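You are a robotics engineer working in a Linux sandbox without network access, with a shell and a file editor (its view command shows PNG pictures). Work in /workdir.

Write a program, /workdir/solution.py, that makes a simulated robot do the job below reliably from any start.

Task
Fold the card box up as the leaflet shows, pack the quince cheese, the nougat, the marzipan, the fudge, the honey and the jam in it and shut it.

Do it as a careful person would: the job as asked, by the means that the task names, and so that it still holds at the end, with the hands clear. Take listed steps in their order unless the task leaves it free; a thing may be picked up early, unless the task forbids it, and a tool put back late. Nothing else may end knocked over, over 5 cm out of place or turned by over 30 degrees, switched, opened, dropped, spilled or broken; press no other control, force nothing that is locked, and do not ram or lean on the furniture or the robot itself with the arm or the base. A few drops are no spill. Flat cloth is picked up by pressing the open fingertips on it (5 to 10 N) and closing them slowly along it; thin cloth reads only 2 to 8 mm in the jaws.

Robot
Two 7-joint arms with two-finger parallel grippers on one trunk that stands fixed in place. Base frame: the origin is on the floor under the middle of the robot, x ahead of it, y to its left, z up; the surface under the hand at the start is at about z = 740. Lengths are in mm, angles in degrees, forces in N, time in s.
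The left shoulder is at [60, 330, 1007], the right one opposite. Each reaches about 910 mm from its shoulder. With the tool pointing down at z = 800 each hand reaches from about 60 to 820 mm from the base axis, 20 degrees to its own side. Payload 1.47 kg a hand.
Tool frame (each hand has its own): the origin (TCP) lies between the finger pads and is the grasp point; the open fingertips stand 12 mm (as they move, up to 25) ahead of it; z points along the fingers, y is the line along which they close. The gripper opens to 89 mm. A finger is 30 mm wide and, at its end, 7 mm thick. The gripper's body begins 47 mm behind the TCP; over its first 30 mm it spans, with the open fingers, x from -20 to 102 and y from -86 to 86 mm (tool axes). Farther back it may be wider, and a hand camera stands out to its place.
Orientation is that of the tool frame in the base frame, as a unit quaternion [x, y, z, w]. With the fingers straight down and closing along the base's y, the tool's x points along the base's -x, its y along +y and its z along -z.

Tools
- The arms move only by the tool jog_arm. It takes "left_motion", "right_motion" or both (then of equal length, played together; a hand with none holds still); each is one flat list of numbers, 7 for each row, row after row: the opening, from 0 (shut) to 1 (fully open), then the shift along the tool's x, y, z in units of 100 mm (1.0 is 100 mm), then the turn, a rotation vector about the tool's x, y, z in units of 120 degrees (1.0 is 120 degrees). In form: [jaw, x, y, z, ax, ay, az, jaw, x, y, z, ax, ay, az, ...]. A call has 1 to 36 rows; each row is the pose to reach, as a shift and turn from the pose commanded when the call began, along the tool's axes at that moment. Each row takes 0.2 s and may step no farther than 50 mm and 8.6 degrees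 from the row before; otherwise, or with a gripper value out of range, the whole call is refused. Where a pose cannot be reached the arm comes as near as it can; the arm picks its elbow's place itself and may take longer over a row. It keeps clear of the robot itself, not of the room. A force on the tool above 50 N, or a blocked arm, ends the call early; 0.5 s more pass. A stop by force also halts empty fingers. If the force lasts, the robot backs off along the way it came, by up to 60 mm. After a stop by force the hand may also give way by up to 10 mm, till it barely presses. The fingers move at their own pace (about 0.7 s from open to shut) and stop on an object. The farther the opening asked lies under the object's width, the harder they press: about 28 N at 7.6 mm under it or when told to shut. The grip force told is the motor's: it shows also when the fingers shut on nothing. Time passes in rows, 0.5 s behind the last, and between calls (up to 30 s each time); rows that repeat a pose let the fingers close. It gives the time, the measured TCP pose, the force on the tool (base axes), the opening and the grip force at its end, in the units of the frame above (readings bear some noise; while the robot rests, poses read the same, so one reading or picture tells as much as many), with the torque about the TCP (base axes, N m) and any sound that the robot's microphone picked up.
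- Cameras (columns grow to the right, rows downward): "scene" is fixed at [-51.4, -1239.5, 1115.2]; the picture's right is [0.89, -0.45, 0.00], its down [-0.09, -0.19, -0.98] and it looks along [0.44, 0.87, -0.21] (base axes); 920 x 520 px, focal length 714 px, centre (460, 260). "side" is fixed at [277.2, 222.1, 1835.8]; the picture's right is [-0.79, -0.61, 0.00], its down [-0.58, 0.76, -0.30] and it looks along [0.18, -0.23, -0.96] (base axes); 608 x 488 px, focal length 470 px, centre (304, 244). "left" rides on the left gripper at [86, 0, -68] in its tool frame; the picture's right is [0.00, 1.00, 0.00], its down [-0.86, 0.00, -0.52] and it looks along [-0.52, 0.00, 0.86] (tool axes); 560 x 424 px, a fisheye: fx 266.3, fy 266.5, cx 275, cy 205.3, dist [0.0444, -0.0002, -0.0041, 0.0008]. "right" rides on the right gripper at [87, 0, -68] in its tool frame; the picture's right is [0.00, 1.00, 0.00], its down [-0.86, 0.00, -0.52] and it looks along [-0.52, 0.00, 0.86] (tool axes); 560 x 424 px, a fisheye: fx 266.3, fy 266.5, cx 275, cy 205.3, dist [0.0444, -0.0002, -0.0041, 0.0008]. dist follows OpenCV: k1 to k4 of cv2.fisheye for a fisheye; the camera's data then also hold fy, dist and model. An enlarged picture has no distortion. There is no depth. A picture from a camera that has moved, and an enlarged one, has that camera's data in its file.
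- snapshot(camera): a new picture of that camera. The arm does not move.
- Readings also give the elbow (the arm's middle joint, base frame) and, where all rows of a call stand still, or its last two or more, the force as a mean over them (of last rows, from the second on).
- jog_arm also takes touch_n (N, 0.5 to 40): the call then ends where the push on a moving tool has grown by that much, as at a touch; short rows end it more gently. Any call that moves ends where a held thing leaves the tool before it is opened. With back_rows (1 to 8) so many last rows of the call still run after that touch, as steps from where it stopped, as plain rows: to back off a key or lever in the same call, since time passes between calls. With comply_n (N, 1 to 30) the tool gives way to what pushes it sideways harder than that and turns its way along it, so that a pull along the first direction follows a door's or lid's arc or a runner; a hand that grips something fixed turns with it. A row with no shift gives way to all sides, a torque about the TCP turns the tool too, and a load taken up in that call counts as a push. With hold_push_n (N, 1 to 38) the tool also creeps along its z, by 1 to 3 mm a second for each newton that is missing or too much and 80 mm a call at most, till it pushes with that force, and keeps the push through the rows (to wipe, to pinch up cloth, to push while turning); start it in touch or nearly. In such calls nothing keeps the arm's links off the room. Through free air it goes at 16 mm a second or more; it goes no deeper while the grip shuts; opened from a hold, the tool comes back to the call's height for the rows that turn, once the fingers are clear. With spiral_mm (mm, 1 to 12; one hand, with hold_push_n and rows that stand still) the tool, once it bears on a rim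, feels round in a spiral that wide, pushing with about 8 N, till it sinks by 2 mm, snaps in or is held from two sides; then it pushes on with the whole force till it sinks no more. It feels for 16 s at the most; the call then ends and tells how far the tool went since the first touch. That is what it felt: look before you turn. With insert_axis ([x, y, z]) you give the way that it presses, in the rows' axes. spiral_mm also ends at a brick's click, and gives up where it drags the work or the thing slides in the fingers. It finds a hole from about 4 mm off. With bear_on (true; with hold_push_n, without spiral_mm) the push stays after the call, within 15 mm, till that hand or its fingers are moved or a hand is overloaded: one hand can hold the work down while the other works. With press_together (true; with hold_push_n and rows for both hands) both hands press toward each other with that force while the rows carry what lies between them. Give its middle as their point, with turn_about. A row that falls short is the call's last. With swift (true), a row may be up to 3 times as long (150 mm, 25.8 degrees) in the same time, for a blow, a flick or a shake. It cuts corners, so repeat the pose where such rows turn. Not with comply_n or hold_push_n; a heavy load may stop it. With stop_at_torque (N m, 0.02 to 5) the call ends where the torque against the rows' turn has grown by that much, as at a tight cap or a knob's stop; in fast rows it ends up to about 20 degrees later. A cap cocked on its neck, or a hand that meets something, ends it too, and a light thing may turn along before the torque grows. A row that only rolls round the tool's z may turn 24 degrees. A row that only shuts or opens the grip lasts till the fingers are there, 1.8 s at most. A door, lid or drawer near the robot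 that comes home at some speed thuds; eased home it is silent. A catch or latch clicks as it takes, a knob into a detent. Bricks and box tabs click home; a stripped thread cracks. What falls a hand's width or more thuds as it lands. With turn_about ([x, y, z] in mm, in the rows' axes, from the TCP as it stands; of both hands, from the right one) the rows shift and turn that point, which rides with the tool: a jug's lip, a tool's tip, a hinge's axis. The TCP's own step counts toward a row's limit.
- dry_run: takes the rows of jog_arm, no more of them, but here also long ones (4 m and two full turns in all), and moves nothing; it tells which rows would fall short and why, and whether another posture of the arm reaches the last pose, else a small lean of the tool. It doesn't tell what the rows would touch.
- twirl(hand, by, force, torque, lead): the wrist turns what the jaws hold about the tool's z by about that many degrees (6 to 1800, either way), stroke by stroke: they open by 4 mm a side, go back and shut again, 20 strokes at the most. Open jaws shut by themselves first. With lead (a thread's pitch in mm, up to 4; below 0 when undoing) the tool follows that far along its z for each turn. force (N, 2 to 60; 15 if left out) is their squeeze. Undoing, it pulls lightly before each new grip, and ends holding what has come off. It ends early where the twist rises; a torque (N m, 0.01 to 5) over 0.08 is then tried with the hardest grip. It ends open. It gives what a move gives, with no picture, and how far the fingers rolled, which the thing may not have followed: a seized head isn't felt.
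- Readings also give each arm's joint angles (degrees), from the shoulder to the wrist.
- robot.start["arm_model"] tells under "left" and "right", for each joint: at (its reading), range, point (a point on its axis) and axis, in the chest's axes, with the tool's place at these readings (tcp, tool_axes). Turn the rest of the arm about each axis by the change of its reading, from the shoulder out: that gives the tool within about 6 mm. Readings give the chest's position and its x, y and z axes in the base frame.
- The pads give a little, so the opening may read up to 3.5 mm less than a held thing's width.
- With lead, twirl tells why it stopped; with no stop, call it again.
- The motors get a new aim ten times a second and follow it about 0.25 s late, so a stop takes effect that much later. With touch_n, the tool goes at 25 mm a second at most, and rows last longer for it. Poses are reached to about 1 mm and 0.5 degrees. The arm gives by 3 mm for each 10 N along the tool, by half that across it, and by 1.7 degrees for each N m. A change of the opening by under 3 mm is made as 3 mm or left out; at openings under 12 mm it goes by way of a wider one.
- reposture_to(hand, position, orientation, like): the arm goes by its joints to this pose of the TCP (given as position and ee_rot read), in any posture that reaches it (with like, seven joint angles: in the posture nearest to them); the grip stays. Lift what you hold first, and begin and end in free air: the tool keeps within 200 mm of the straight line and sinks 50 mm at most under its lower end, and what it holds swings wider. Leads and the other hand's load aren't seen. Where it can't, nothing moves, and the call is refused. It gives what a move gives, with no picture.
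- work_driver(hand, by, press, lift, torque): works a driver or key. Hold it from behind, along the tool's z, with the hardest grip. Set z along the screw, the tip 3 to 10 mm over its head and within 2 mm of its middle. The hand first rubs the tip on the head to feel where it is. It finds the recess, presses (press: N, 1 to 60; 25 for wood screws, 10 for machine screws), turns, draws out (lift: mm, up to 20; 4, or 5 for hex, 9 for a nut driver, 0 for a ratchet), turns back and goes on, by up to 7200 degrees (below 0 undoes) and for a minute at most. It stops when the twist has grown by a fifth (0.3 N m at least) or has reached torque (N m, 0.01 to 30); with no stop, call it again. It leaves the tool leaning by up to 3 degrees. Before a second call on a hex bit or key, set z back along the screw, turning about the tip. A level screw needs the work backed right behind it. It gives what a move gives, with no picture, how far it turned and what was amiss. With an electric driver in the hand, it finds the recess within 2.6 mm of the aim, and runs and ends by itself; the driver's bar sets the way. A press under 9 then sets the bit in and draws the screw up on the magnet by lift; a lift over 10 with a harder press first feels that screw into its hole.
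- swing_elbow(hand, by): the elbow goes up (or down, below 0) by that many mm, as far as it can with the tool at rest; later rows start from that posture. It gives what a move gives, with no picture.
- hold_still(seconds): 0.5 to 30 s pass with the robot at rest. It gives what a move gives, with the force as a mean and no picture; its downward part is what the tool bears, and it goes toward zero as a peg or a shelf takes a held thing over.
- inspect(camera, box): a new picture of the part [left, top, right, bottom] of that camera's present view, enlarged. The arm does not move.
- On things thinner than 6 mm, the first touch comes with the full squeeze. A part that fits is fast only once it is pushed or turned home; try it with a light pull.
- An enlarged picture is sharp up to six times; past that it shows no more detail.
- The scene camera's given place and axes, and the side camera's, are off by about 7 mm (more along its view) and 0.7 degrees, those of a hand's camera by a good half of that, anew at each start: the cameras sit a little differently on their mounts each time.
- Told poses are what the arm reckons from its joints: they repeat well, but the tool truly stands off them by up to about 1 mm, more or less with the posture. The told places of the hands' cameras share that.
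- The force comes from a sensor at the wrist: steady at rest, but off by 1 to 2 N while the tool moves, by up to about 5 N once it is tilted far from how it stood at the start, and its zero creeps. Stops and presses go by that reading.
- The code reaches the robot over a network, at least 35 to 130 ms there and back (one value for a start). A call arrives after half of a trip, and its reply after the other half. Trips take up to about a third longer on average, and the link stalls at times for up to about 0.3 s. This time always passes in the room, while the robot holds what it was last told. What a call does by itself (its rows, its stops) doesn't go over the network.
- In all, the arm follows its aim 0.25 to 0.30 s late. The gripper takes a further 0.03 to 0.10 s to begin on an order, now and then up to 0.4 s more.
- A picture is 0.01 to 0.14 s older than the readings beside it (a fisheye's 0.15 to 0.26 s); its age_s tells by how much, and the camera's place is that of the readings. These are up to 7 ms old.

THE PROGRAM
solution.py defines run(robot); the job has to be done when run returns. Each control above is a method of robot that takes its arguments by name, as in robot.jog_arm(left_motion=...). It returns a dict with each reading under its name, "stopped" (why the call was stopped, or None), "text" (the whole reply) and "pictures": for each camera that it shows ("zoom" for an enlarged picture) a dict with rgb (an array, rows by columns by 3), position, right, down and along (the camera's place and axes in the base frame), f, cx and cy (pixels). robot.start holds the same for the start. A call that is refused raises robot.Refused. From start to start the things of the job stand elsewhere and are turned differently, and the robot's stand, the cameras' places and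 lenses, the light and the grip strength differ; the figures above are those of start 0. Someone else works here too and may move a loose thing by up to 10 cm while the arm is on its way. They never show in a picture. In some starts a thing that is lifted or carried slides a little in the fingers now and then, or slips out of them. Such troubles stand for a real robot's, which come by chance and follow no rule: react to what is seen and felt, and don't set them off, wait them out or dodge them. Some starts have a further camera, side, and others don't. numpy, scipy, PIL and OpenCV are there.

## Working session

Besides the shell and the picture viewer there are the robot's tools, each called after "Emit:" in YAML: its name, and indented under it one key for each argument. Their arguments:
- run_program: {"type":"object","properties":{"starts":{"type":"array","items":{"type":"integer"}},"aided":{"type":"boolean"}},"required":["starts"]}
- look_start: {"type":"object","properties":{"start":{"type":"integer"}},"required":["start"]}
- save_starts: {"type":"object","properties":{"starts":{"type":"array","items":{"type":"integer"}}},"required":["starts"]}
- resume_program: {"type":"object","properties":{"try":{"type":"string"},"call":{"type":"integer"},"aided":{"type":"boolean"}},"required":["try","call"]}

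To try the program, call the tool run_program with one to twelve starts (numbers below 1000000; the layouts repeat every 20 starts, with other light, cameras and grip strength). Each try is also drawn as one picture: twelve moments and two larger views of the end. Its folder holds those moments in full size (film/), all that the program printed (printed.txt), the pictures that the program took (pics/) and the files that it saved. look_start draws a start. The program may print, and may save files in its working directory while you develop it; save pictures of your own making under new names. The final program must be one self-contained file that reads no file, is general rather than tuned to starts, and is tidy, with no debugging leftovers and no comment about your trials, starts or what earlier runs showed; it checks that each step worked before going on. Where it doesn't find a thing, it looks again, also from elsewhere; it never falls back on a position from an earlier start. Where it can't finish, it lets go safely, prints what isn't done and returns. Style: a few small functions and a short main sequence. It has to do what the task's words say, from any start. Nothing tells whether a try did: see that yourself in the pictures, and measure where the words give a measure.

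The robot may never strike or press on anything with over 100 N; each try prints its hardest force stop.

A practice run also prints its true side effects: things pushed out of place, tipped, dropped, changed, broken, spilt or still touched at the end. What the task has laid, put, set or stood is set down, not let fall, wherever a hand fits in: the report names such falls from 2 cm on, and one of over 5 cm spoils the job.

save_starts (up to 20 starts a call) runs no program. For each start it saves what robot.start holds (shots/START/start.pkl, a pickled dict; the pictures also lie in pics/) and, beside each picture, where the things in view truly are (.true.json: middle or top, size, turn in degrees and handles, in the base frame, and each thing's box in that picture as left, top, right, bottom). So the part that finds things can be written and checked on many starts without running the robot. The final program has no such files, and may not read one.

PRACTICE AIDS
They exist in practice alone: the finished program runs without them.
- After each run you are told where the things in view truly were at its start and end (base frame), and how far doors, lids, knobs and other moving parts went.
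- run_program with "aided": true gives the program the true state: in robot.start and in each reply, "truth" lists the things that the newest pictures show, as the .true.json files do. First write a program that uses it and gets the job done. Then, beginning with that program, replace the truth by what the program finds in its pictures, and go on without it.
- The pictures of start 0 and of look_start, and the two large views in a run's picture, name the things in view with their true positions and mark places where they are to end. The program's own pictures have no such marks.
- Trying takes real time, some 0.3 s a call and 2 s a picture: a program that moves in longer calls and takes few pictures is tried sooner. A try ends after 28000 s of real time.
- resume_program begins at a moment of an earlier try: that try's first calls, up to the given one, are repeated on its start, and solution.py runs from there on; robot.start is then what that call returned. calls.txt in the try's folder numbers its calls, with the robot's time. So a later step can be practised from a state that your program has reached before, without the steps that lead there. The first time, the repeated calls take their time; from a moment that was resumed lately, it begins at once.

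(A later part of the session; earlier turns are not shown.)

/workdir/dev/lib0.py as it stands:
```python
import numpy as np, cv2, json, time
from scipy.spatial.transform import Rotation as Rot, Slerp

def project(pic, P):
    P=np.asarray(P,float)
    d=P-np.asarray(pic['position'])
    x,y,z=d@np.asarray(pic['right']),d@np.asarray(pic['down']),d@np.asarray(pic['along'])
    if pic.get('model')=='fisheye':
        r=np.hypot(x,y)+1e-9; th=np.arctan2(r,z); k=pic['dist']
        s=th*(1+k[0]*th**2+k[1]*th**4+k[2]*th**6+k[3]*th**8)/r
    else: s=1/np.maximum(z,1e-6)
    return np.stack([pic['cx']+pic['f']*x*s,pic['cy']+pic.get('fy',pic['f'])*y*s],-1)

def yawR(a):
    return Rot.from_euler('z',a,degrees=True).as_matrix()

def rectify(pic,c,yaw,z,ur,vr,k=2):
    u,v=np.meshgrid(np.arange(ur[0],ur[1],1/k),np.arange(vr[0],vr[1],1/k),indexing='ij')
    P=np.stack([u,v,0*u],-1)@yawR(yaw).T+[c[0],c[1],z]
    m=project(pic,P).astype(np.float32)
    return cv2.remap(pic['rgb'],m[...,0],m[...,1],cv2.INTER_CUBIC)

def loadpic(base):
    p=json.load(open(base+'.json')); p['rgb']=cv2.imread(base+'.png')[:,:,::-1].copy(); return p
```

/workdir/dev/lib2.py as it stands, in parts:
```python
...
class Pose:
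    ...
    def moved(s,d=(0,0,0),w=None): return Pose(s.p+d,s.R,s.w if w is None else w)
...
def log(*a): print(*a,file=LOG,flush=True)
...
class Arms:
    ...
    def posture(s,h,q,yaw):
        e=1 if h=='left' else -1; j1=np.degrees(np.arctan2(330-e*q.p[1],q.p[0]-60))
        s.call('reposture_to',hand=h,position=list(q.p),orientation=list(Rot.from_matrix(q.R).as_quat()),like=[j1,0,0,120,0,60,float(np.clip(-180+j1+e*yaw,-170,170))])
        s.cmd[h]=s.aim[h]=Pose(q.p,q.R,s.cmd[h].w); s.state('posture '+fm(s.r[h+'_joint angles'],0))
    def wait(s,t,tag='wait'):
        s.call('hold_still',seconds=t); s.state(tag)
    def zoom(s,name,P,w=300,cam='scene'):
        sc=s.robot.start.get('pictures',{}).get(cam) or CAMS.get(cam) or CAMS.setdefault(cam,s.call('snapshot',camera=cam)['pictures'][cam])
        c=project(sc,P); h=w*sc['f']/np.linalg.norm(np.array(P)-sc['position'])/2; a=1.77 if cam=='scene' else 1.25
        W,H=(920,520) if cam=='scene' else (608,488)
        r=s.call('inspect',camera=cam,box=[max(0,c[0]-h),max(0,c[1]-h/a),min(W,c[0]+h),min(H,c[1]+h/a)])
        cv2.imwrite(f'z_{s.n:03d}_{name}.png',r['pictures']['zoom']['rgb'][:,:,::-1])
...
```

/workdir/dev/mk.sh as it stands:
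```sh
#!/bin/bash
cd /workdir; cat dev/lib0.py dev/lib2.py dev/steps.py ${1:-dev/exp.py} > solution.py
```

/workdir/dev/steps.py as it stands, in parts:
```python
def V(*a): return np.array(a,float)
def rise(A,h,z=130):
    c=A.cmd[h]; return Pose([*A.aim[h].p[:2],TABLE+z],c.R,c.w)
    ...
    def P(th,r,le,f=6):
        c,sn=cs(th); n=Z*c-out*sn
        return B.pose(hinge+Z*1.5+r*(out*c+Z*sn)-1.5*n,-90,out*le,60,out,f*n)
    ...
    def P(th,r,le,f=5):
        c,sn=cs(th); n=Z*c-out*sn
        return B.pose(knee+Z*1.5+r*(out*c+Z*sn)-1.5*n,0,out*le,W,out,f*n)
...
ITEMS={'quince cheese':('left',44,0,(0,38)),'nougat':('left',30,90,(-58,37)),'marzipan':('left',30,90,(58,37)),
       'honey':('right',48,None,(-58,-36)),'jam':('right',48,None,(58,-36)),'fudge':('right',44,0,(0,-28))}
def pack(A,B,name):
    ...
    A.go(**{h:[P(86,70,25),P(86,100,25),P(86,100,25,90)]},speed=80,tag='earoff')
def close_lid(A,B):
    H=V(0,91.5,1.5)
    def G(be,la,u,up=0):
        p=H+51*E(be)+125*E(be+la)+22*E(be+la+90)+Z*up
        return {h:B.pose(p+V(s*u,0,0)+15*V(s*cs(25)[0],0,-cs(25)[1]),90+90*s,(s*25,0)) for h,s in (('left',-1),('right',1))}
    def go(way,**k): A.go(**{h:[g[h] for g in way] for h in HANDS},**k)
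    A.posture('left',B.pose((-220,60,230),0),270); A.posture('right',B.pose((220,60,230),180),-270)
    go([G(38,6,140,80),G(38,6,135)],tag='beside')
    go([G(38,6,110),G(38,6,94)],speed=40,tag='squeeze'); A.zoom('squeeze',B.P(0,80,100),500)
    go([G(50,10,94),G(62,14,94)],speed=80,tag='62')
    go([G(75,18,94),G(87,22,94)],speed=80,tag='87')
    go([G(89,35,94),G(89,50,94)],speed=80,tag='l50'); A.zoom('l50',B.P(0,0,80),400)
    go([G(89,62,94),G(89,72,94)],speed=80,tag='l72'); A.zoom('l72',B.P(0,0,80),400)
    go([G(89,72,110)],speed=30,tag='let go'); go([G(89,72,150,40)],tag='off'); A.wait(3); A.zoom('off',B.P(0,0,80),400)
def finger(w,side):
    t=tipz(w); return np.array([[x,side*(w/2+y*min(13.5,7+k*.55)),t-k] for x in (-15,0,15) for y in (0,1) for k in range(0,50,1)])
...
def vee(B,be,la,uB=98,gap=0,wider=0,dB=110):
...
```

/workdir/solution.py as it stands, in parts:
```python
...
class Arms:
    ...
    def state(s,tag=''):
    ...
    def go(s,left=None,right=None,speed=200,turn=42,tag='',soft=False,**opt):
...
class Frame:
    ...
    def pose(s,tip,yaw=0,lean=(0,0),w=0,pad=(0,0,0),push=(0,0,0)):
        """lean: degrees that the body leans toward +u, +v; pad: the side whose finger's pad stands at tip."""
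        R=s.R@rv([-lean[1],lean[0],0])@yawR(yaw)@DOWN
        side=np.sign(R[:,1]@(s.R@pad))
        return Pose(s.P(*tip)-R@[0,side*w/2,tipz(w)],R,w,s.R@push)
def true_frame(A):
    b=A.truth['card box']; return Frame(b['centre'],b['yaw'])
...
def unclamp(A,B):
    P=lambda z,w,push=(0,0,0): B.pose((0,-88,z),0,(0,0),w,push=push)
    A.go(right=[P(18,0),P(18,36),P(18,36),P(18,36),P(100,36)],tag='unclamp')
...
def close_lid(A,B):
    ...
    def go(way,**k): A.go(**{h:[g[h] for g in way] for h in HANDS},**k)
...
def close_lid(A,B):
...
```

View /workdir/tmp/m.png

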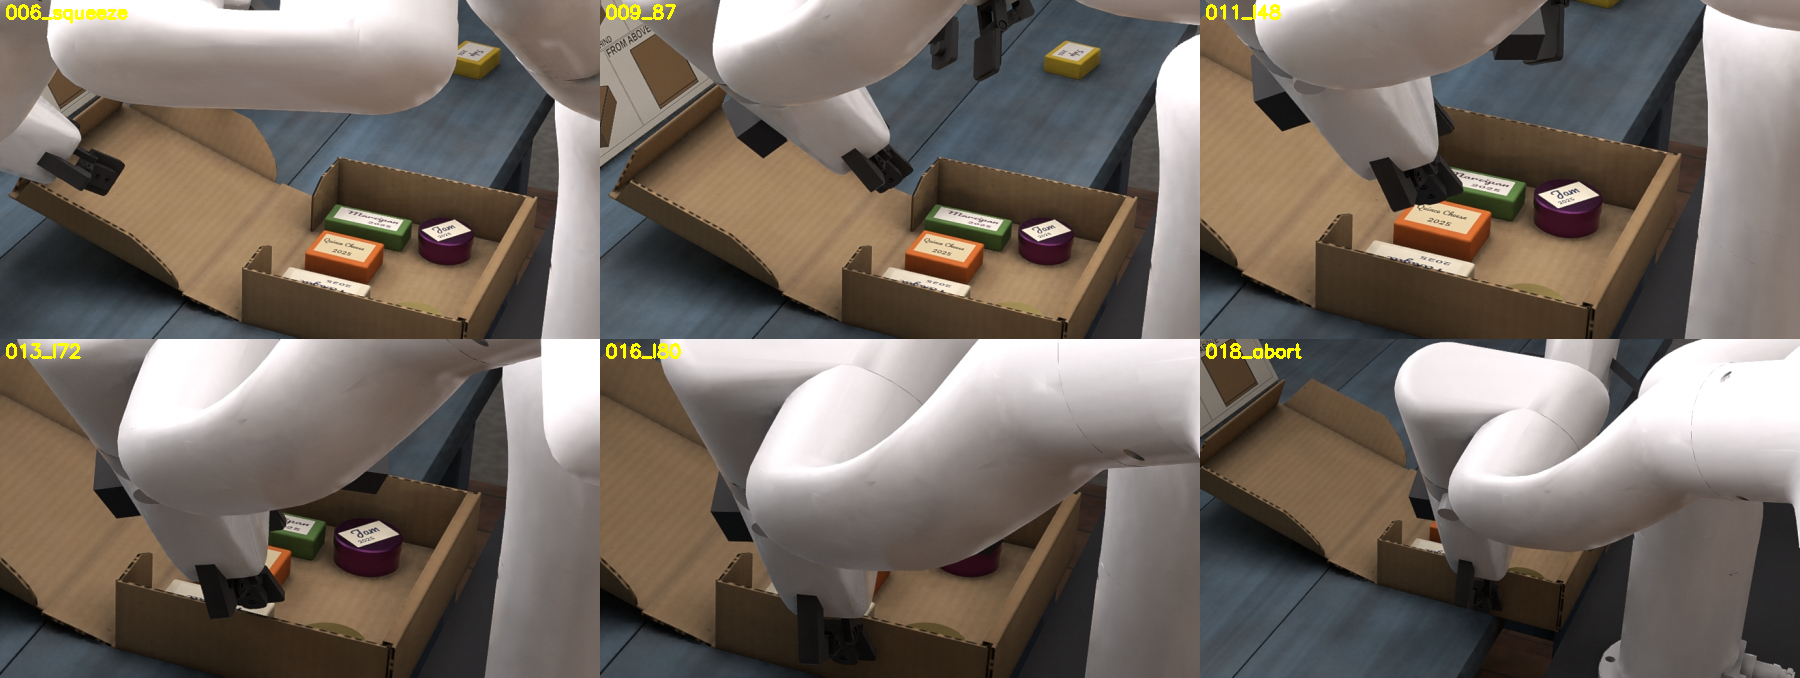

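```bash
cd /workdir; cat > dev/exp.py <<'E'
def main(A):
    B=true_frame(A); A.cmd['right'].w=0; A.state(); unclamp(A,B); A.go(right=B.pose((250,0,100),90))
    close_lid(A,true_frame(A))
E
dev/mk.sh; head -3 runs/052_start11/log.txt | cut -c1-150; tail -12 runs/052_start11/solution.py
```

```text
#1 t375 posture (-61,-37,38,161,28,53,3) | (409,60)y-90 iw=92 Lfe=90 Ls=90 Rbe=90 Rfe=90 Rw=66 Rs=90 wt=87 | L:w0 R:w0 
#2 t376 down | (409,60)y-90 iw=92 Lfe=90 Ls=90 Rbe=90 Rfe=90 Rw=66 Rs=90 wt=87 | L:w69 R:w0 
#3 t378 grip | (409,60)y-90 iw=92 Lfe=90 Ls=90 Rbe=90 Rfe=90 Rw=66 Rs=90 wt=87 | L:w44 R:w0 
    go([G(89,35,94),G(89,50,94)],speed=80,tag='l50'); A.zoom('l50',B.P(0,0,80),400)
    go([G(89,62,94),G(89,72,94)],speed=80,tag='l72'); A.zoom('l72',B.P(0,0,80),400)
    go([G(89,72,110)],speed=30,tag='let go'); go([G(89,72,150,40)],tag='off'); A.wait(3); A.zoom('off',B.P(0,0,80),400)
def main(A):
    B=true_frame(A)
    for n in ITEMS:
        if n=='honey': A.go(left=B.pose((-300,0,120),90))
        for k in range(3):
            try: pack(A,B,n); break
            except Abort: A.wait(1); A.go(**{ITEMS[n][0]:rise(A,ITEMS[n][0])})
    A.go(right=B.pose((250,0,120),90)); A.zoom('packed',B.P(0,50,100),450,'side')
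    close_lid(A,true_frame(A))
```

Emit:
resume_program:
  try: "051_start11"
  call: 183
  aided: true

```text
start 11: the program ran to its end; ended at 375 s after 3 calls; force stops 1, the hardest at 67 N; side effects: sweets box right side is still touched; picture: runs/055_start11/film.png
truly, at the start (base frame, mm): card box middle [422.0, 18.0, 741.0], turned -1.0 degrees; quince cheese middle [314.0, 449.0, 750.0], turned 50.0 degrees; card box inside top [422.0, 19.0, 743.0], turned -1.0 degrees; nougat middle [455.0, 439.0, 749.0], turned 58.0 degrees; marzipan middle [617.0, 451.0, 749.0], turned -80.0 degrees; fudge middle [296.0, -303.0, 750.0], turned 82.0 degrees; honey middle [452.0, -295.0, 751.0], turned 9.0 degrees; jam middle [675.0, -236.0, 751.0], turned -145.0 degrees; card box inner wall middle [419.0, -157.0, 741.0], turned to -0.0 degrees (shut 90.0, open 0.0); card box wall top middle [420.0, -129.0, 741.0], turned to -0.0 degrees (shut 90.0, open 0.0); card box front wall middle [420.0, -100.0, 741.0], turned to -0.0 degrees (shut 90.0, open 0.0); card box lid middle [426.0, 247.0, 741.0], turned to 0.0 degrees (shut 90.0, open 0.0); card box back wall middle [424.0, 135.0, 741.0], turned to -0.0 degrees (shut 90.0, open 0.0); card box right front ear middle [552.0, -102.0, 741.0], turned to -0.0 degrees (shut 90.0, open 0.0); card box left lid wing middle [304.0, 252.0, 741.0], turned to 0.0 degrees (shut 90.0, open 0.0); card box right lid wing middle [548.0, 248.0, 741.0], turned to 0.0 degrees (shut 90.0, open 0.0)
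truly, at the end (base frame, mm): card box middle [430.0, 121.0, 741.0], turned -110.0 degrees; quince cheese middle [314.0, 449.0, 750.0], turned 50.0 degrees; card box inside top [432.0, 121.0, 743.0], turned -110.0 degrees; nougat middle [455.0, 439.0, 749.0], turned 58.0 degrees; marzipan middle [617.0, 451.0, 749.0], turned -80.0 degrees; fudge middle [296.0, -303.0, 750.0], turned 82.0 degrees; honey middle [452.0, -295.0, 751.0], turned 9.0 degrees; jam middle [675.0, -236.0, 751.0], turned -145.0 degrees; card box right front ear middle [321.0, 79.0, 767.0], turned to 89.6 degrees (shut 90.0, open 0.0); card box right side middle [394.0, 21.0, 767.0], turned to 90.5 degrees (shut 90.0, open 0.0); card box wall top middle [347.0, 151.0, 793.0], turned to 86.8 degrees (shut 90.0, open 0.0); card box inner wall middle [350.0, 150.0, 768.0], turned to 92.4 degrees (shut 90.0, open 0.0); card box front wall middle [343.0, 152.0, 767.0], turned to 89.5 degrees (shut 90.0, open 0.0); card box right back ear middle [487.0, 18.0, 767.0], turned to 89.5 degrees (shut 90.0, open 0.0); card box back wall middle [536.0, 84.0, 757.0], turned to 36.5 degrees (shut 90.0, open 0.0); card box left side middle [466.0, 222.0, 767.0], turned to 90.1 degrees (shut 90.0, open 0.0)
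truly, parts that move: card box inner wall turns from 90 (shut) to 0 (open) degrees: -0 at the start, -0 to 93.9 on the way, 92.4 at the end; card box wall top turns from 90 (shut) to 0 (open) degrees: -0 at the start, -0 to 86.8 on the way, 86.8 at the end; card box front wall turns from 90 (shut) to 0 (open) degrees: -0 at the start, -0 to 90 on the way, 89.5 at the end; card box lid turns from 90 (shut) to 0 (open) degrees: 0 at the start, 0 to 0 on the way, 0 at the end; card box back wall turns from 90 (shut) to 0 (open) degrees: -0 at the start, -0 to 36.5 on the way, 36.5 at the end; card box right front ear turns from 90 (shut) to 0 (open) degrees: -0 at the start, -0 to 89.6 on the way, 89.6 at the end; card box left lid wing turns from 90 (shut) to 0 (open) degrees: 0 at the start, 0 to 65.3 on the way, 65.3 at the end; card box right lid wing turns from 90 (shut) to 0 (open) degrees: 0 at the start, 0 to 66.2 on the way, 66.2 at the end
```

```bash
cd /workdir; dev/rep
```

```text
#1 t375 unclamp | (431,121)y-109 bw=36 fw=90 iw=92 Lfe=90 Rbe=90 Rfe=90 Rs=90 wt=87 | L:F(0,1,-1)w0 R:e(20,-19,-47)F(0,2,1)w36 stopped in row 12 (right hand): the force on the tool passed
ABORT unclamp
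/workdir/runs/055_start11 1
```

View /workdir/tmp/m.png

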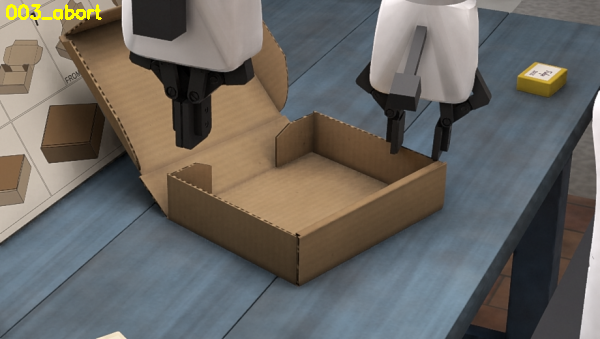

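```bash
cd /workdir; cat > dev/exp.py <<'E'
def main(A):
    close_lid(A,true_frame(A))
E
dev/mk.sh
```

```text
(no output)
```

Emit:
resume_program:
  try: "051_start11"
  call: 183
  aided: true

```text
start 11: the program ran to its end; ended at 402 s after 21 calls; force stops 0; side effects: sweets box is still touched; sweets box lid is still touched; picture: runs/056_start11/film.png
truly, at the start (base frame, mm): card box middle [422.0, 18.0, 741.0], turned -1.0 degrees; quince cheese middle [314.0, 449.0, 750.0], turned 50.0 degrees; card box inside top [422.0, 19.0, 743.0], turned -1.0 degrees; nougat middle [455.0, 439.0, 749.0], turned 58.0 degrees; marzipan middle [617.0, 451.0, 749.0], turned -80.0 degrees; fudge middle [296.0, -303.0, 750.0], turned 82.0 degrees; honey middle [452.0, -295.0, 751.0], turned 9.0 degrees; jam middle [675.0, -236.0, 751.0], turned -145.0 degrees; card box inner wall middle [419.0, -157.0, 741.0], turned to -0.0 degrees (shut 90.0, open 0.0); card box wall top middle [420.0, -129.0, 741.0], turned to -0.0 degrees (shut 90.0, open 0.0); card box front wall middle [420.0, -100.0, 741.0], turned to -0.0 degrees (shut 90.0, open 0.0); card box lid middle [426.0, 247.0, 741.0], turned to 0.0 degrees (shut 90.0, open 0.0); card box back wall middle [424.0, 135.0, 741.0], turned to -0.0 degrees (shut 90.0, open 0.0); card box right front ear middle [552.0, -102.0, 741.0], turned to -0.0 degrees (shut 90.0, open 0.0); card box left lid wing middle [304.0, 252.0, 741.0], turned to 0.0 degrees (shut 90.0, open 0.0); card box right lid wing middle [548.0, 248.0, 741.0], turned to 0.0 degrees (shut 90.0, open 0.0)
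truly, at the end (base frame, mm): card box middle [230.0, 62.0, 741.0], turned -90.0 degrees; quince cheese middle [314.0, 449.0, 750.0], turned 50.0 degrees; card box inside top [232.0, 62.0, 743.0], turned -90.0 degrees; nougat middle [455.0, 439.0, 749.0], turned 58.0 degrees; marzipan middle [617.0, 451.0, 749.0], turned -80.0 degrees; fudge middle [296.0, -303.0, 750.0], turned 82.0 degrees; honey middle [452.0, -295.0, 751.0], turned 9.0 degrees; jam middle [675.0, -236.0, 751.0], turned -145.0 degrees; card box right lid wing middle [328.0, -48.0, 875.0], turned to 66.3 degrees (shut 90.0, open 0.0); card box left lid wing middle [328.0, 172.0, 875.0], turned to 65.5 degrees (shut 90.0, open 0.0); card box lid middle [347.0, 62.0, 872.0], turned to 32.1 degrees (shut 90.0, open 0.0); card box left back ear middle [319.0, 140.0, 767.0], turned to 89.1 degrees (shut 90.0, open 0.0); card box right back ear middle [319.0, -16.0, 767.0], turned to 89.5 degrees (shut 90.0, open 0.0); card box lid flap middle [324.0, 62.0, 955.0], turned to 97.0 degrees (shut 90.0, open 0.0); card box back wall middle [335.0, 62.0, 763.0], turned to 58.9 degrees (shut 90.0, open 0.0); card box right side middle [230.0, -45.0, 767.0], turned to 89.5 degrees (shut 90.0, open 0.0)
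truly, parts that move: card box inner wall turns from 90 (shut) to 0 (open) degrees: -0 at the start, -0 to 93.9 on the way, 92.4 at the end; card box wall top turns from 90 (shut) to 0 (open) degrees: -0 at the start, -0 to 86.8 on the way, 86.8 at the end; card box front wall turns from 90 (shut) to 0 (open) degrees: -0 at the start, -0 to 90 on the way, 89.4 at the end; card box lid turns from 90 (shut) to 0 (open) degrees: 0 at the start, 0 to 60 on the way, 32.1 at the end; card box back wall turns from 90 (shut) to 0 (open) degrees: -0 at the start, -0 to 67.6 on the way, 58.9 at the end; card box right front ear turns from 90 (shut) to 0 (open) degrees: -0 at the start, -0 to 89.6 on the way, 89.6 at the end; card box left lid wing turns from 90 (shut) to 0 (open) degrees: 0 at the start, 0 to 98.5 on the way, 65.5 at the end; card box right lid wing turns from 90 (shut) to 0 (open) degrees: 0 at the start, 0 to 99.1 on the way, 66.3 at the end
```

```bash
cd /workdir; dev/rep
```

```text
#1 t376 posture (-72,66,107,112,-62,96,-135) | (409,60)y-90 Lbe=89 Lw=65 Ls=90 flap=97 Rbe=90 Rfe=90 Rw=66 Rs=90 | L:w0 R:w0 
#2 t378 posture (14,4,2,113,-0,63,-165) | (409,60)y-90 Lbe=89 Lw=65 Ls=90 lid=6 flap=97 Rbe=90 Rw=66 Rs=90 | L:w0 R:w0 
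#3 t380 beside | (409,60)y-90 bw=38 Lbe=89 Lw=65 lid=6 flap=97 Rbe=90 Rw=66 | L:w55 R:w55 
[-46.1, 88.6, 87.3, 68.6, -32.7, 86.8, -102.1] [-1.0, 51.2, 6.6, 70.8, 47.4, 82.4, -135.5]
#4 t383 squeeze | (409,59)y-90 bw=38 Lbe=89 Lw=92 lid=6 flap=97 Rbe=90 Rw=91 | L:e(2,3,0)F(-0,6,-1)w55 R:e(1,-4,-1)F(1,-5,1)w56 
#7 t385 62 | (370,59)y-90 TILT4 bw=52 Lbe=89 Lw=96 lid=7 flap=97 Rbe=90 Rw=97 Rs=90 | L:e(1,2,-0)F(0,5,0)w41 R:e(1,-3,-1)F(1,-4,-0)w41 
#8 t387 87 | (332,58)y-90 bw=61 Lbe=89 Lw=98 Ls=90 lid=20 flap=97 Rbe=89 Rw=99 Rs=90 | L:e(2,1,2)F(1,5,3)w34 R:e(3,-3,2)F(2,-5,4)w34 
#10 t389 l48 | (324,58)y-90 bw=68 Lbe=89 Lw=97 Ls=90 lid=30 flap=97 Rbe=89 Rw=99 Rs=90 | L:e(1,1,2)F(-0,4,4)w37 R:e(1,-2,1)F(1,-5,4)w37 
#12 t390 l72 | (324,59)y-90 bw=63 Lbe=96 Lw=96 Ls=91 lid=60 flap=97 Rbe=96 Rw=99 Rs=91 | L:e(4,1,7)F(3,5,12)w42 R:e(5,-2,5)F(3,-6,11)w43 
#14 t392 let go | (283,62)y-90 bw=58 Lbe=89 Lw=66 Ls=89 lid=32 Rbe=90 Rw=66 Rs=90 | L:w67 R:w67 
#15 t394 l80 | (271,61)y-90 bw=58 Lbe=89 Lw=66 Ls=89 lid=33 Rbe=90 Rw=66 Rs=90 | L:w70 R:w70 
#17 t396 l90 | (237,61)y-90 bw=62 Lbe=89 Lw=66 Ls=89 lid=35 Rbe=90 Rw=66 Rs=90 | L:w76 R:w76 
#19 t398 off | (230,62)y-90 bw=59 Lbe=89 Lw=66 lid=32 flap=97 Rbe=90 Rw=66 Rs=90 | L:w76 R:w76 
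#20 t402 wait | (230,62)y-90 bw=59 Lbe=89 Lw=66 lid=32 flap=97 Rbe=90 Rw=66 Rs=90 | L:w76 R:w76 
/workdir/runs/056_start11 7
```

View /workdir/tmp/m.png

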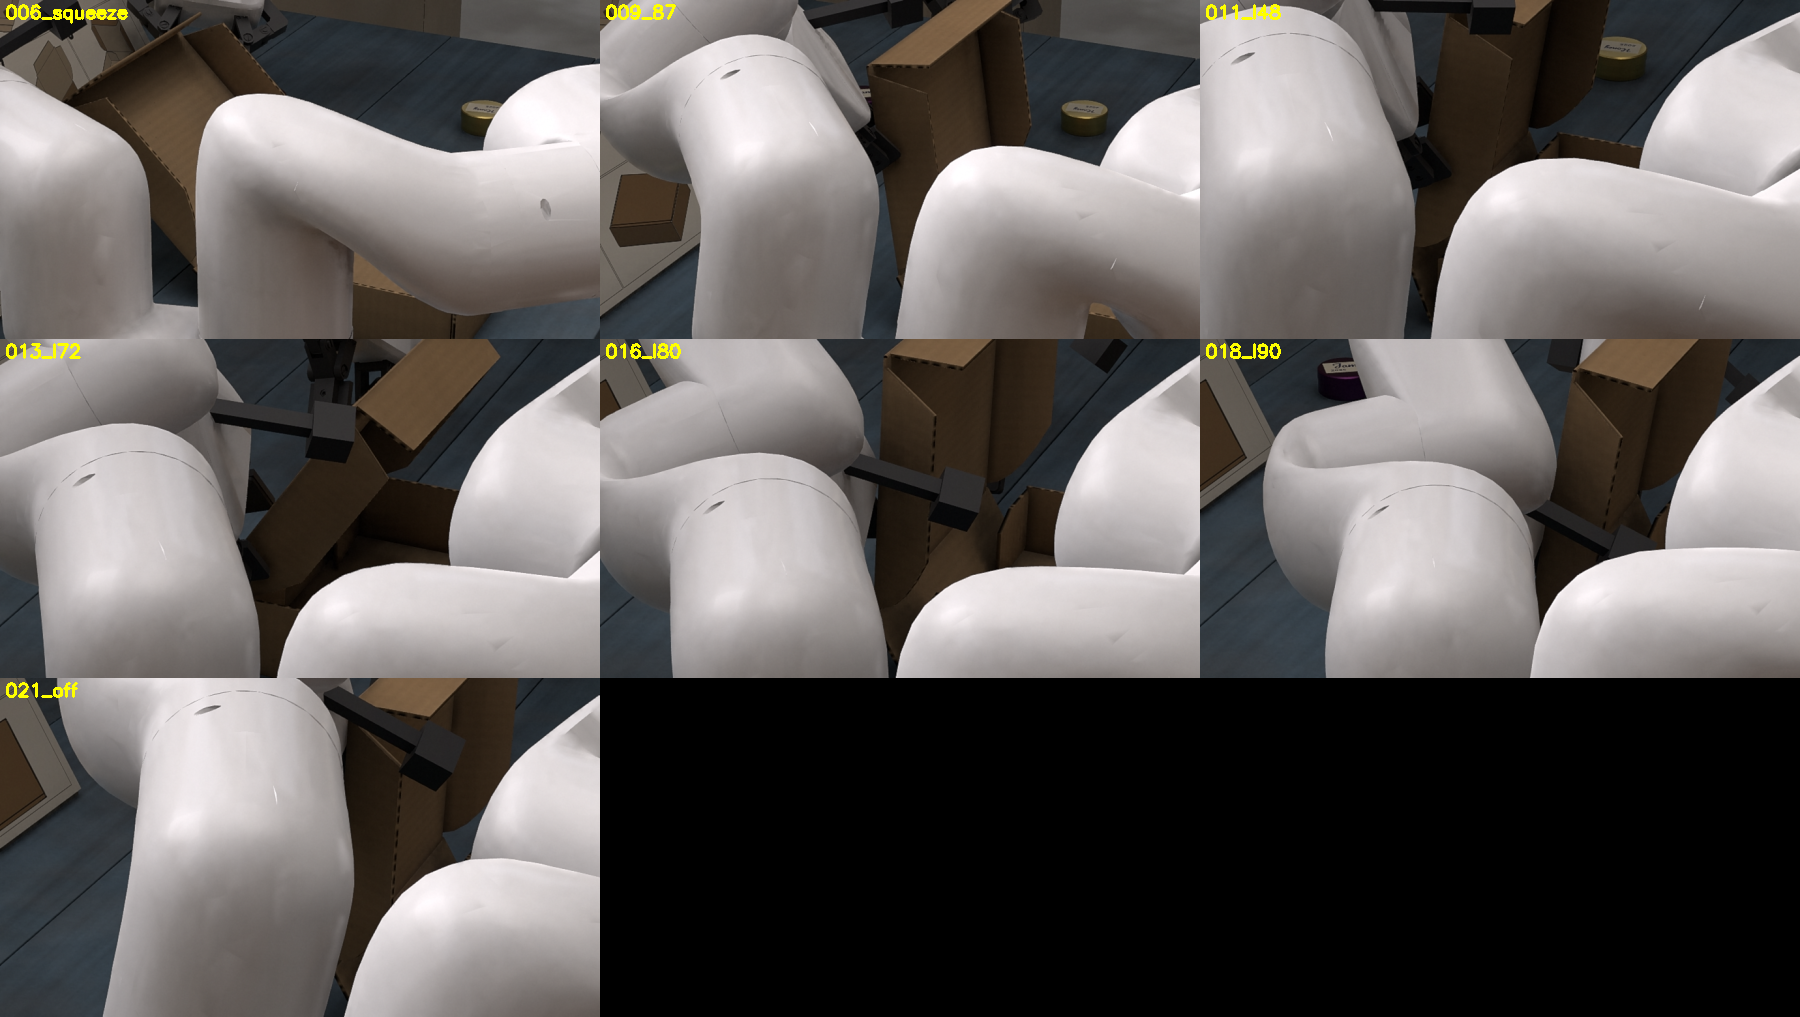

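```bash
cd /workdir; python3 - <<'E'
s=open('dev/steps.py').read()
i=s.rindex('def close_lid')
s=s[:i]+'''def close_lid(A,B):
    def go(way,**k): A.go(**{h:[g[h] for g in way] for h in HANDS},**k)
    G=lambda be,la,d,u=96,**k: vee(B,be,la,u,dB=d,**k)
    A.posture('left',B.pose((-260,120,150),150),60); A.posture('right',B.pose((260,120,150),30),-60)
    go([G(38,6,105,160,gap=8)],tag='beside'); log(A.r['left_joint angles'],A.r['right_joint angles'])
    go([G(38,6,105,120,gap=6),G(38,6,105,112,gap=2)],speed=80,tag='squeeze')
    go([G(50,8,125,112),G(62,10,142,108),G(62,10,142)],speed=80,tag='62')
    go([G(75,13,134),G(87,17,126)],speed=80,tag='87'); A.zoom('87',B.P(0,80,100),500,'side')
    go([G(88,26,119),G(88,36,113),G(88,48,110)],speed=80,tag='l48'); A.zoom('l48',B.P(0,0,80),400,'side')
    go([G(88,60,110),G(88,72,110)],speed=80,tag='l72'); A.zoom('l72',B.P(0,0,80),400,'side')
    go([G(88,72,110,wider=25)]*3,speed=30,tag='let go')
    go([G(88,80,110,wider=25)],speed=40,tag='l80'); A.zoom('l80',B.P(0,0,80),400,'side')
    go([G(90,90,110,wider=25)],speed=40,tag='l90'); A.zoom('l90',B.P(0,0,80),400,'side')
    go([{h:q.moved(Z*d+B.R@V(d*(-1 if h=='left' else 1),0,0)) for h,q in G(90,90,110,wider=25).items()} for d in (10,120)],tag='off'); A.wait(3); A.zoom('off',B.P(0,0,80),400); A.zoom('off',B.P(0,0,80),400,'side')
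'''
open('dev/steps.py','w').write(s)
E
cat > dev/exp.py <<'E'
def main(A):
    B=true_frame(A)
    for n in ITEMS:
        if n=='honey': A.go(left=B.pose((-300,0,120),130))
        for k in range(3):
            try: pack(A,B,n); break
            except Abort: A.wait(1); A.go(**{ITEMS[n][0]:rise(A,ITEMS[n][0])})
    log('CLOSE')
    close_lid(A,true_frame(A))
E
dev/mk.sh; python3 dev/fake.py 11
```

```text
time 103.60000000000001
```

Emit:
resume_program:
  try: "051_start11"
  call: 183
  aided: true

```text
start 11: the program ran to its end; ended at 508 s after 72 calls; force stops 0; side effects: none; picture: runs/057_start11/film.png
truly, at the start (base frame, mm): card box middle [422.0, 18.0, 741.0], turned -1.0 degrees; quince cheese middle [314.0, 449.0, 750.0], turned 50.0 degrees; card box inside top [422.0, 19.0, 743.0], turned -1.0 degrees; nougat middle [455.0, 439.0, 749.0], turned 58.0 degrees; marzipan middle [617.0, 451.0, 749.0], turned -80.0 degrees; fudge middle [296.0, -303.0, 750.0], turned 82.0 degrees; honey middle [452.0, -295.0, 751.0], turned 9.0 degrees; jam middle [675.0, -236.0, 751.0], turned -145.0 degrees; card box inner wall middle [419.0, -157.0, 741.0], turned to -0.0 degrees (shut 90.0, open 0.0); card box wall top middle [420.0, -129.0, 741.0], turned to -0.0 degrees (shut 90.0, open 0.0); card box front wall middle [420.0, -100.0, 741.0], turned to -0.0 degrees (shut 90.0, open 0.0); card box lid middle [426.0, 247.0, 741.0], turned to 0.0 degrees (shut 90.0, open 0.0); card box back wall middle [424.0, 135.0, 741.0], turned to -0.0 degrees (shut 90.0, open 0.0); card box right front ear middle [552.0, -102.0, 741.0], turned to -0.0 degrees (shut 90.0, open 0.0); card box left lid wing middle [304.0, 252.0, 741.0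], turned to 0.0 degrees (shut 90.0, open 0.0); card box right lid wing middle [548.0, 248.0, 741.0], turned to 0.0 degrees (shut 90.0, open 0.0)
truly, at the end (base frame, mm): card box middle [410.0, 58.0, 741.0], turned -89.0 degrees; quince cheese middle [448.0, 59.0, 753.0], turned -180.0 degrees; card box inside top [411.0, 58.0, 743.0], turned -89.0 degrees; nougat middle [446.0, 117.0, 752.0], turned -90.0 degrees; marzipan middle [448.0, 1.0, 752.0], turned 91.0 degrees; fudge middle [384.0, 60.0, 753.0], turned -180.0 degrees; honey middle [376.0, 121.0, 754.0], turned 32.0 degrees; jam middle [375.0, -5.0, 754.0], turned -128.0 degrees; card box right lid wing middle [412.0, -44.0, 773.0], turned to 88.1 degrees (shut 90.0, open 0.0); card box left lid wing middle [410.0, 161.0, 773.0], turned to 88.2 degrees (shut 90.0, open 0.0); card box right side middle [411.0, -48.0, 767.0], turned to 90.5 degrees (shut 90.0, open 0.0); card box left side middle [409.0, 164.0, 767.0], turned to 91.0 degrees (shut 90.0, open 0.0); card box right front ear middle [322.0, -19.0, 767.0], turned to 89.6 degrees (shut 90.0, open 0.0); card box right back ear middle [499.0, -18.0, 767.0], turned to 90.0 degrees (shut 90.0, open 0.0); card box left back ear middle [497.0, 137.0, 766.0], turned to 90.0 degrees (shut 90.0, open 0.0); card box lid middle [414.0, 58.0, 793.0], turned to 89.3 degrees (shut 90.0, open 0.0)
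truly, parts that move: card box inner wall turns from 90 (shut) to 0 (open) degrees: -0 at the start, -0 to 93.9 on the way, 92.4 at the end; card box wall top turns from 90 (shut) to 0 (open) degrees: -0 at the start, -0 to 86.8 on the way, 86.8 at the end; card box front wall turns from 90 (shut) to 0 (open) degrees: -0 at the start, -0 to 90 on the way, 89.4 at the end; card box lid turns from 90 (shut) to 0 (open) degrees: 0 at the start, 0 to 89.3 on the way, 89.3 at the end; card box back wall turns from 90 (shut) to 0 (open) degrees: -0 at the start, -0 to 61.6 on the way, 61.6 at the end; card box right front ear turns from 90 (shut) to 0 (open) degrees: -0 at the start, -0 to 89.6 on the way, 89.6 at the end; card box left lid wing turns from 90 (shut) to 0 (open) degrees: 0 at the start, 0 to 99.5 on the way, 88.2 at the end; card box right lid wing turns from 90 (shut) to 0 (open) degrees: 0 at the start, 0 to 107.9 on the way, 88.1 at the end
```

```bash
cd /workdir; dev/rep | grep -E -A40 'CLOSE|ABORT' ; grep stopped $(dev/last)/log.txt | cut -c1-30
```

```text
CLOSE
#51 t481 posture (1,3,0,122,0,55,-119) | (409,60)y-90 Lbe=89 Lw=65 Ls=90 Rbe=90 Rfe=90 Rw=66 Rs=90 wt=87 | L:w0 R:w52 
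#52 t483 posture (16,6,-0,118,-0,55,-104) | (409,60)y-90 Lbe=89 Lw=65 Ls=90 lid=6 flap=97 Rbe=90 Rw=66 Rs=90 | L:w0 R:w52 
#53 t486 beside | (409,60)y-90 bw=38 Lbe=89 Lw=65 lid=6 flap=97 Rbe=90 Rw=66 | L:w54 R:w55 
[-14.5, 52.5, 10.5, 68.9, 39.4, 89.2, -139.8] [-4.1, 50.8, 11.4, 72.8, 44.3, 79.9, -134.8]
#54 t487 squeeze | (409,60)y-90 bw=38 Lbe=89 Lw=65 lid=6 flap=97 Rbe=90 Rw=66 | L:w54 R:w55 
#55 t490 62 | (413,60)y-90 TILT4 bw=62 Lbe=89 Lw=100 lid=8 flap=97 Rbe=90 Rw=101 | L:e(0,2,0)F(0,4,-1)w41 R:e(0,-2,-0)F(0,-3,-1)w41 
#56 t492 87 | (412,59)y-90 Lbe=89 Lw=99 Ls=90 lid=19 flap=97 Rbe=90 Rw=103 Rs=90 | L:e(0,2,2)F(1,4,1)w36 R:e(0,-1,2)F(-0,-3,1)w35 
#59 t496 l48 | (413,59)y-90 Lbe=93 Lw=100 Ls=90 lid=58 flap=97 Rbe=92 Rw=103 Rs=90 | L:e(1,2,2)F(-0,6,3)w37 R:e(-0,-1,1)F(0,-4,3)w38 
#61 t498 l72 | (414,58)y-90 Lbe=90 Lw=97 Ls=91 lid=73 Rbe=90 Rfe=90 Rw=108 Rs=91 | L:F(0,3,2)w43 R:F(-0,-2,1)w43 
#63 t500 let go | (415,59)y-90 Lbe=90 Lfe=90 Lw=89 Ls=91 lid=73 Rfe=90 Rw=89 Rs=90 | L:w67 R:w67 
#64 t501 l80 | (414,59)y-90 Lbe=90 Lfe=90 Lw=89 Ls=91 lid=77 Rfe=90 Rw=88 Rs=90 | L:F(-0,1,2)w71 R:F(1,-0,2)w71 
#66 t502 l90 | (410,58)y-89 Lfe=90 Lw=88 Ls=91 lid=89 flap=97 Rfe=90 Rw=88 Rs=90 | L:w73 R:F(1,0,1)w73 
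#68 t504 off | (410,58)y-89 Lbe=90 Lfe=90 Lw=88 Ls=91 Rbe=90 Rfe=90 Rw=88 Rs=90 | L:w73 R:w76 
#69 t508 wait | (410,58)y-89 Lbe=90 Lfe=90 Lw=88 Ls=91 Rbe=90 Rfe=90 Rw=88 Rs=90 | L:w73 R:w76 
/workdir/runs/057_start11 7
```

View /workdir/tmp/m.png

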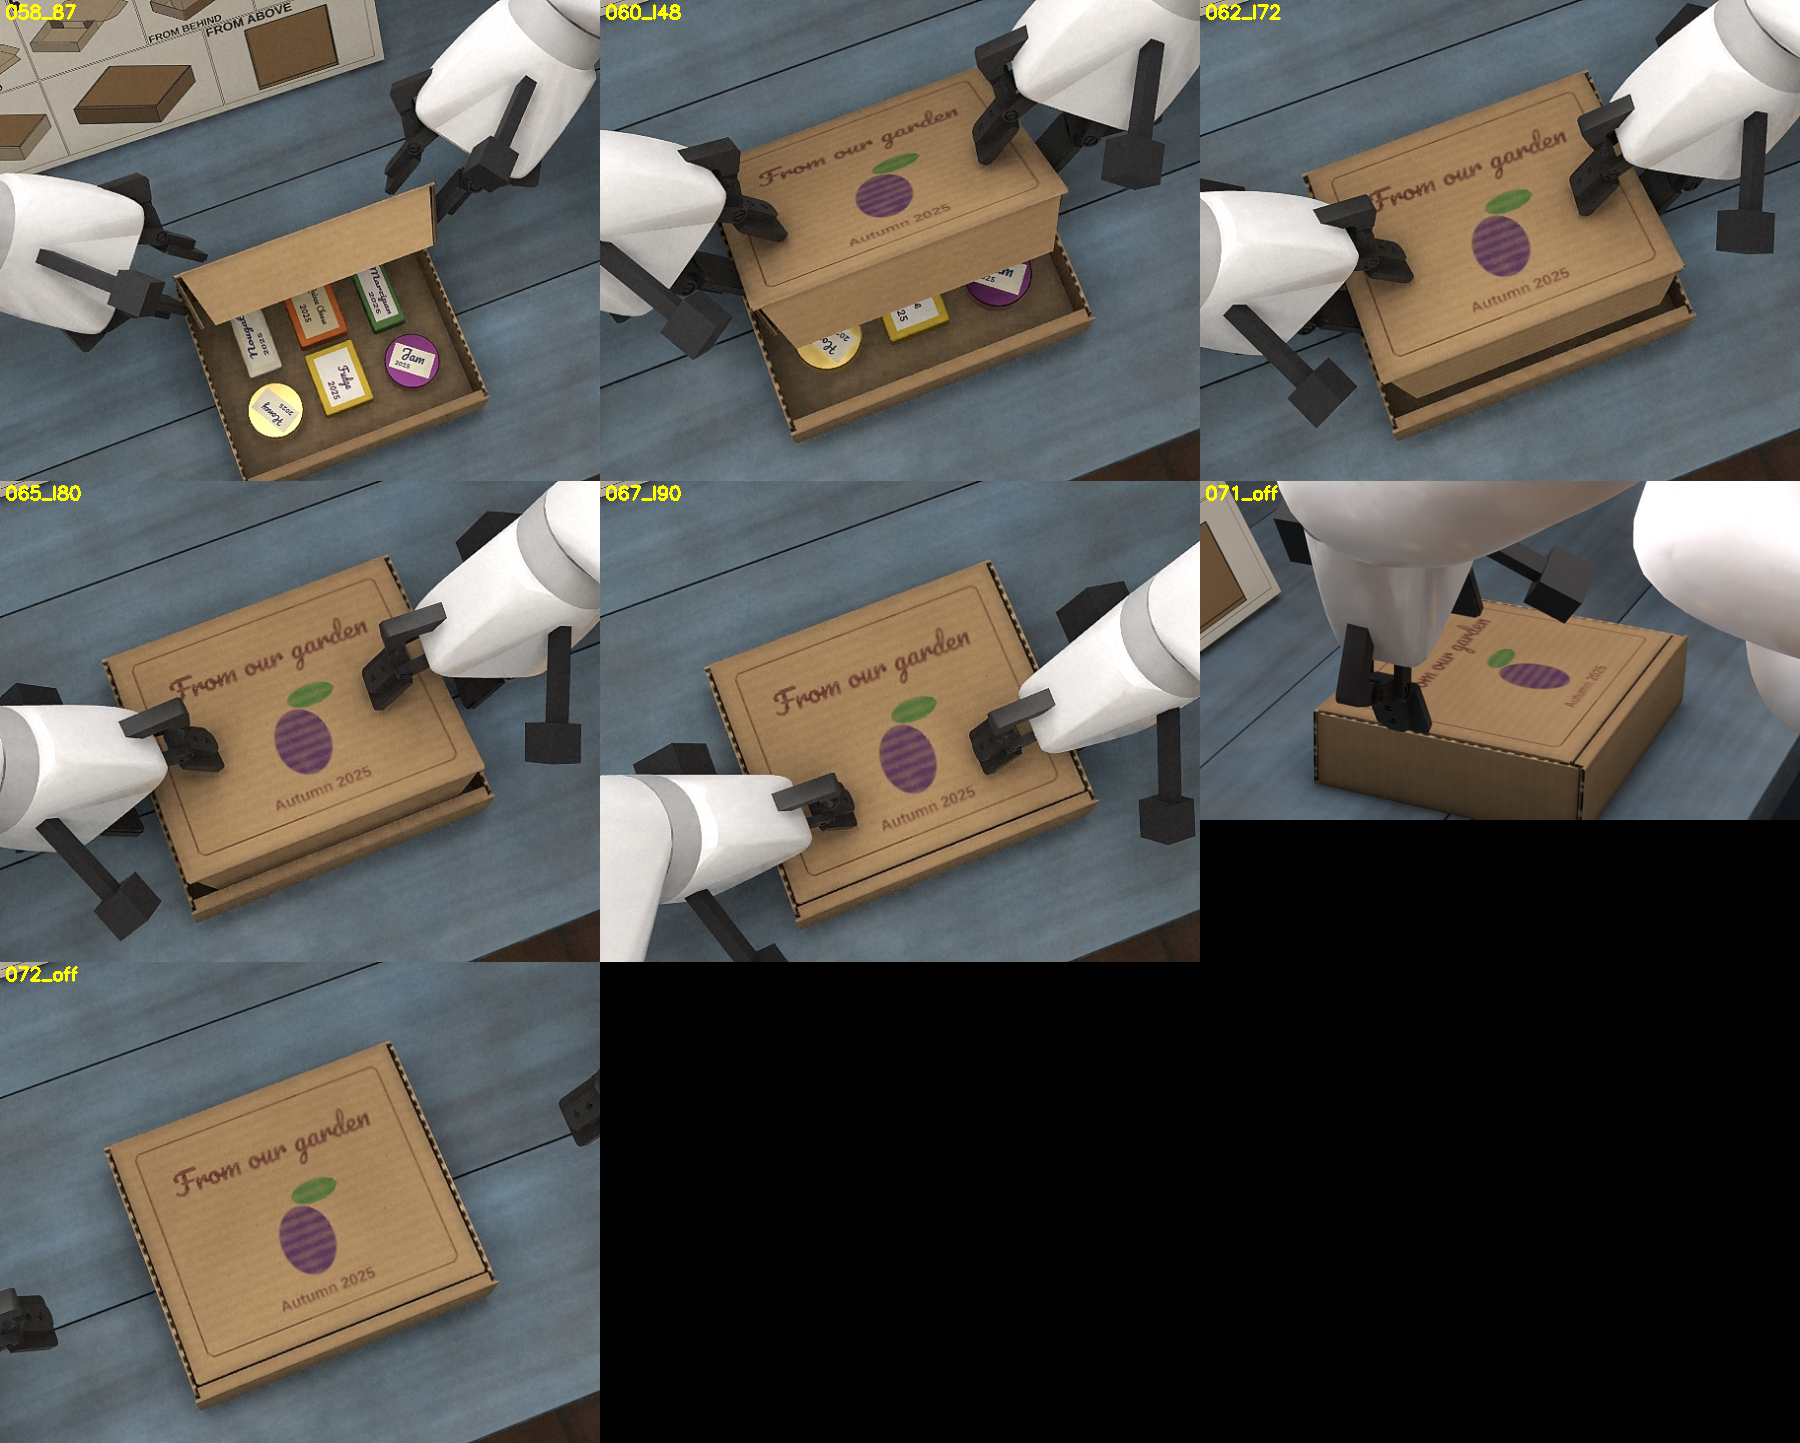

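```bash
cd /workdir
cp dev/steps.py dev/steps_057.py; cat dev/plan.py | head -40; python3 dev/plan.py
```

```text
import sys,pickle,json,glob
sys.path.insert(0,'dev')
from lib0 import *
ims=[]
for s in range(20):
    st=pickle.load(open(f'shots/{s}/start.pkl','rb'))
    T={}
    for f in glob.glob(f'shots/{s}/pics/*.true.json'):
        for t in json.load(open(f))['things']: T[t['name']]=t
    k=.36
    u,v=np.meshgrid(np.arange(1000,100,-1/k),np.arange(650,-600,-1/k),indexing='ij')
    P=np.stack([u,v,0*u+741],-1)
    out=np.zeros(u.shape+(3,),np.uint8); best=np.full(u.shape,-1.)
    for cam in ('left','right'):
        p=st['pictures'][cam]; m=project(p,P).astype(np.float32)
        im=cv2.remap(p['rgb'],m[...,0],m[...,1],cv2.INTER_LINEAR)
        H,W=p['rgb'].shape[:2]
        ok=(m[...,0]>0)&(m[...,0]<W-1)&(m[...,1]>0)&(m[...,1]<H-1)
        sc=np.where(ok,1000/np.linalg.norm(P-p['position'],axis=-1),-2)
        sc=np.where(ok&(m[...,1]>235)&(im.max(-1)<45),.01,sc)
        out[sc>best]=im[sc>best]; best=np.maximum(best,sc)
    out=np.clip(out*(110/np.median(out.max(-1))),0,255).astype(np.uint8)[:,:,::-1].copy()
    px=lambda p:(int((650-p[1])*k),int((1000-p[0])*k))
    for y,c in ((330,(0,255,255)),(-330,(255,0,255))): cv2.circle(out,px((60,y)),int(712*k),c,1)
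    for n in ('quince cheese','nougat','marzipan','fudge','honey','jam'):
        if n in T: cv2.circle(out,px(T[n]['centre']),3,(0,0,255),-1)
    b=T['card box']; cv2.putText(out,f"{s}: {b['centre'][0]:.0f},{b['centre'][1]:.0f} y{b['yaw']:.0f}",(3,14),0,.5,(255,255,255),1)
    ims.append(out)
cv2.imwrite('tmp/plan.png',np.vstack([np.hstack(ims[i:i+4]) for i in range(0,20,4)]))
```

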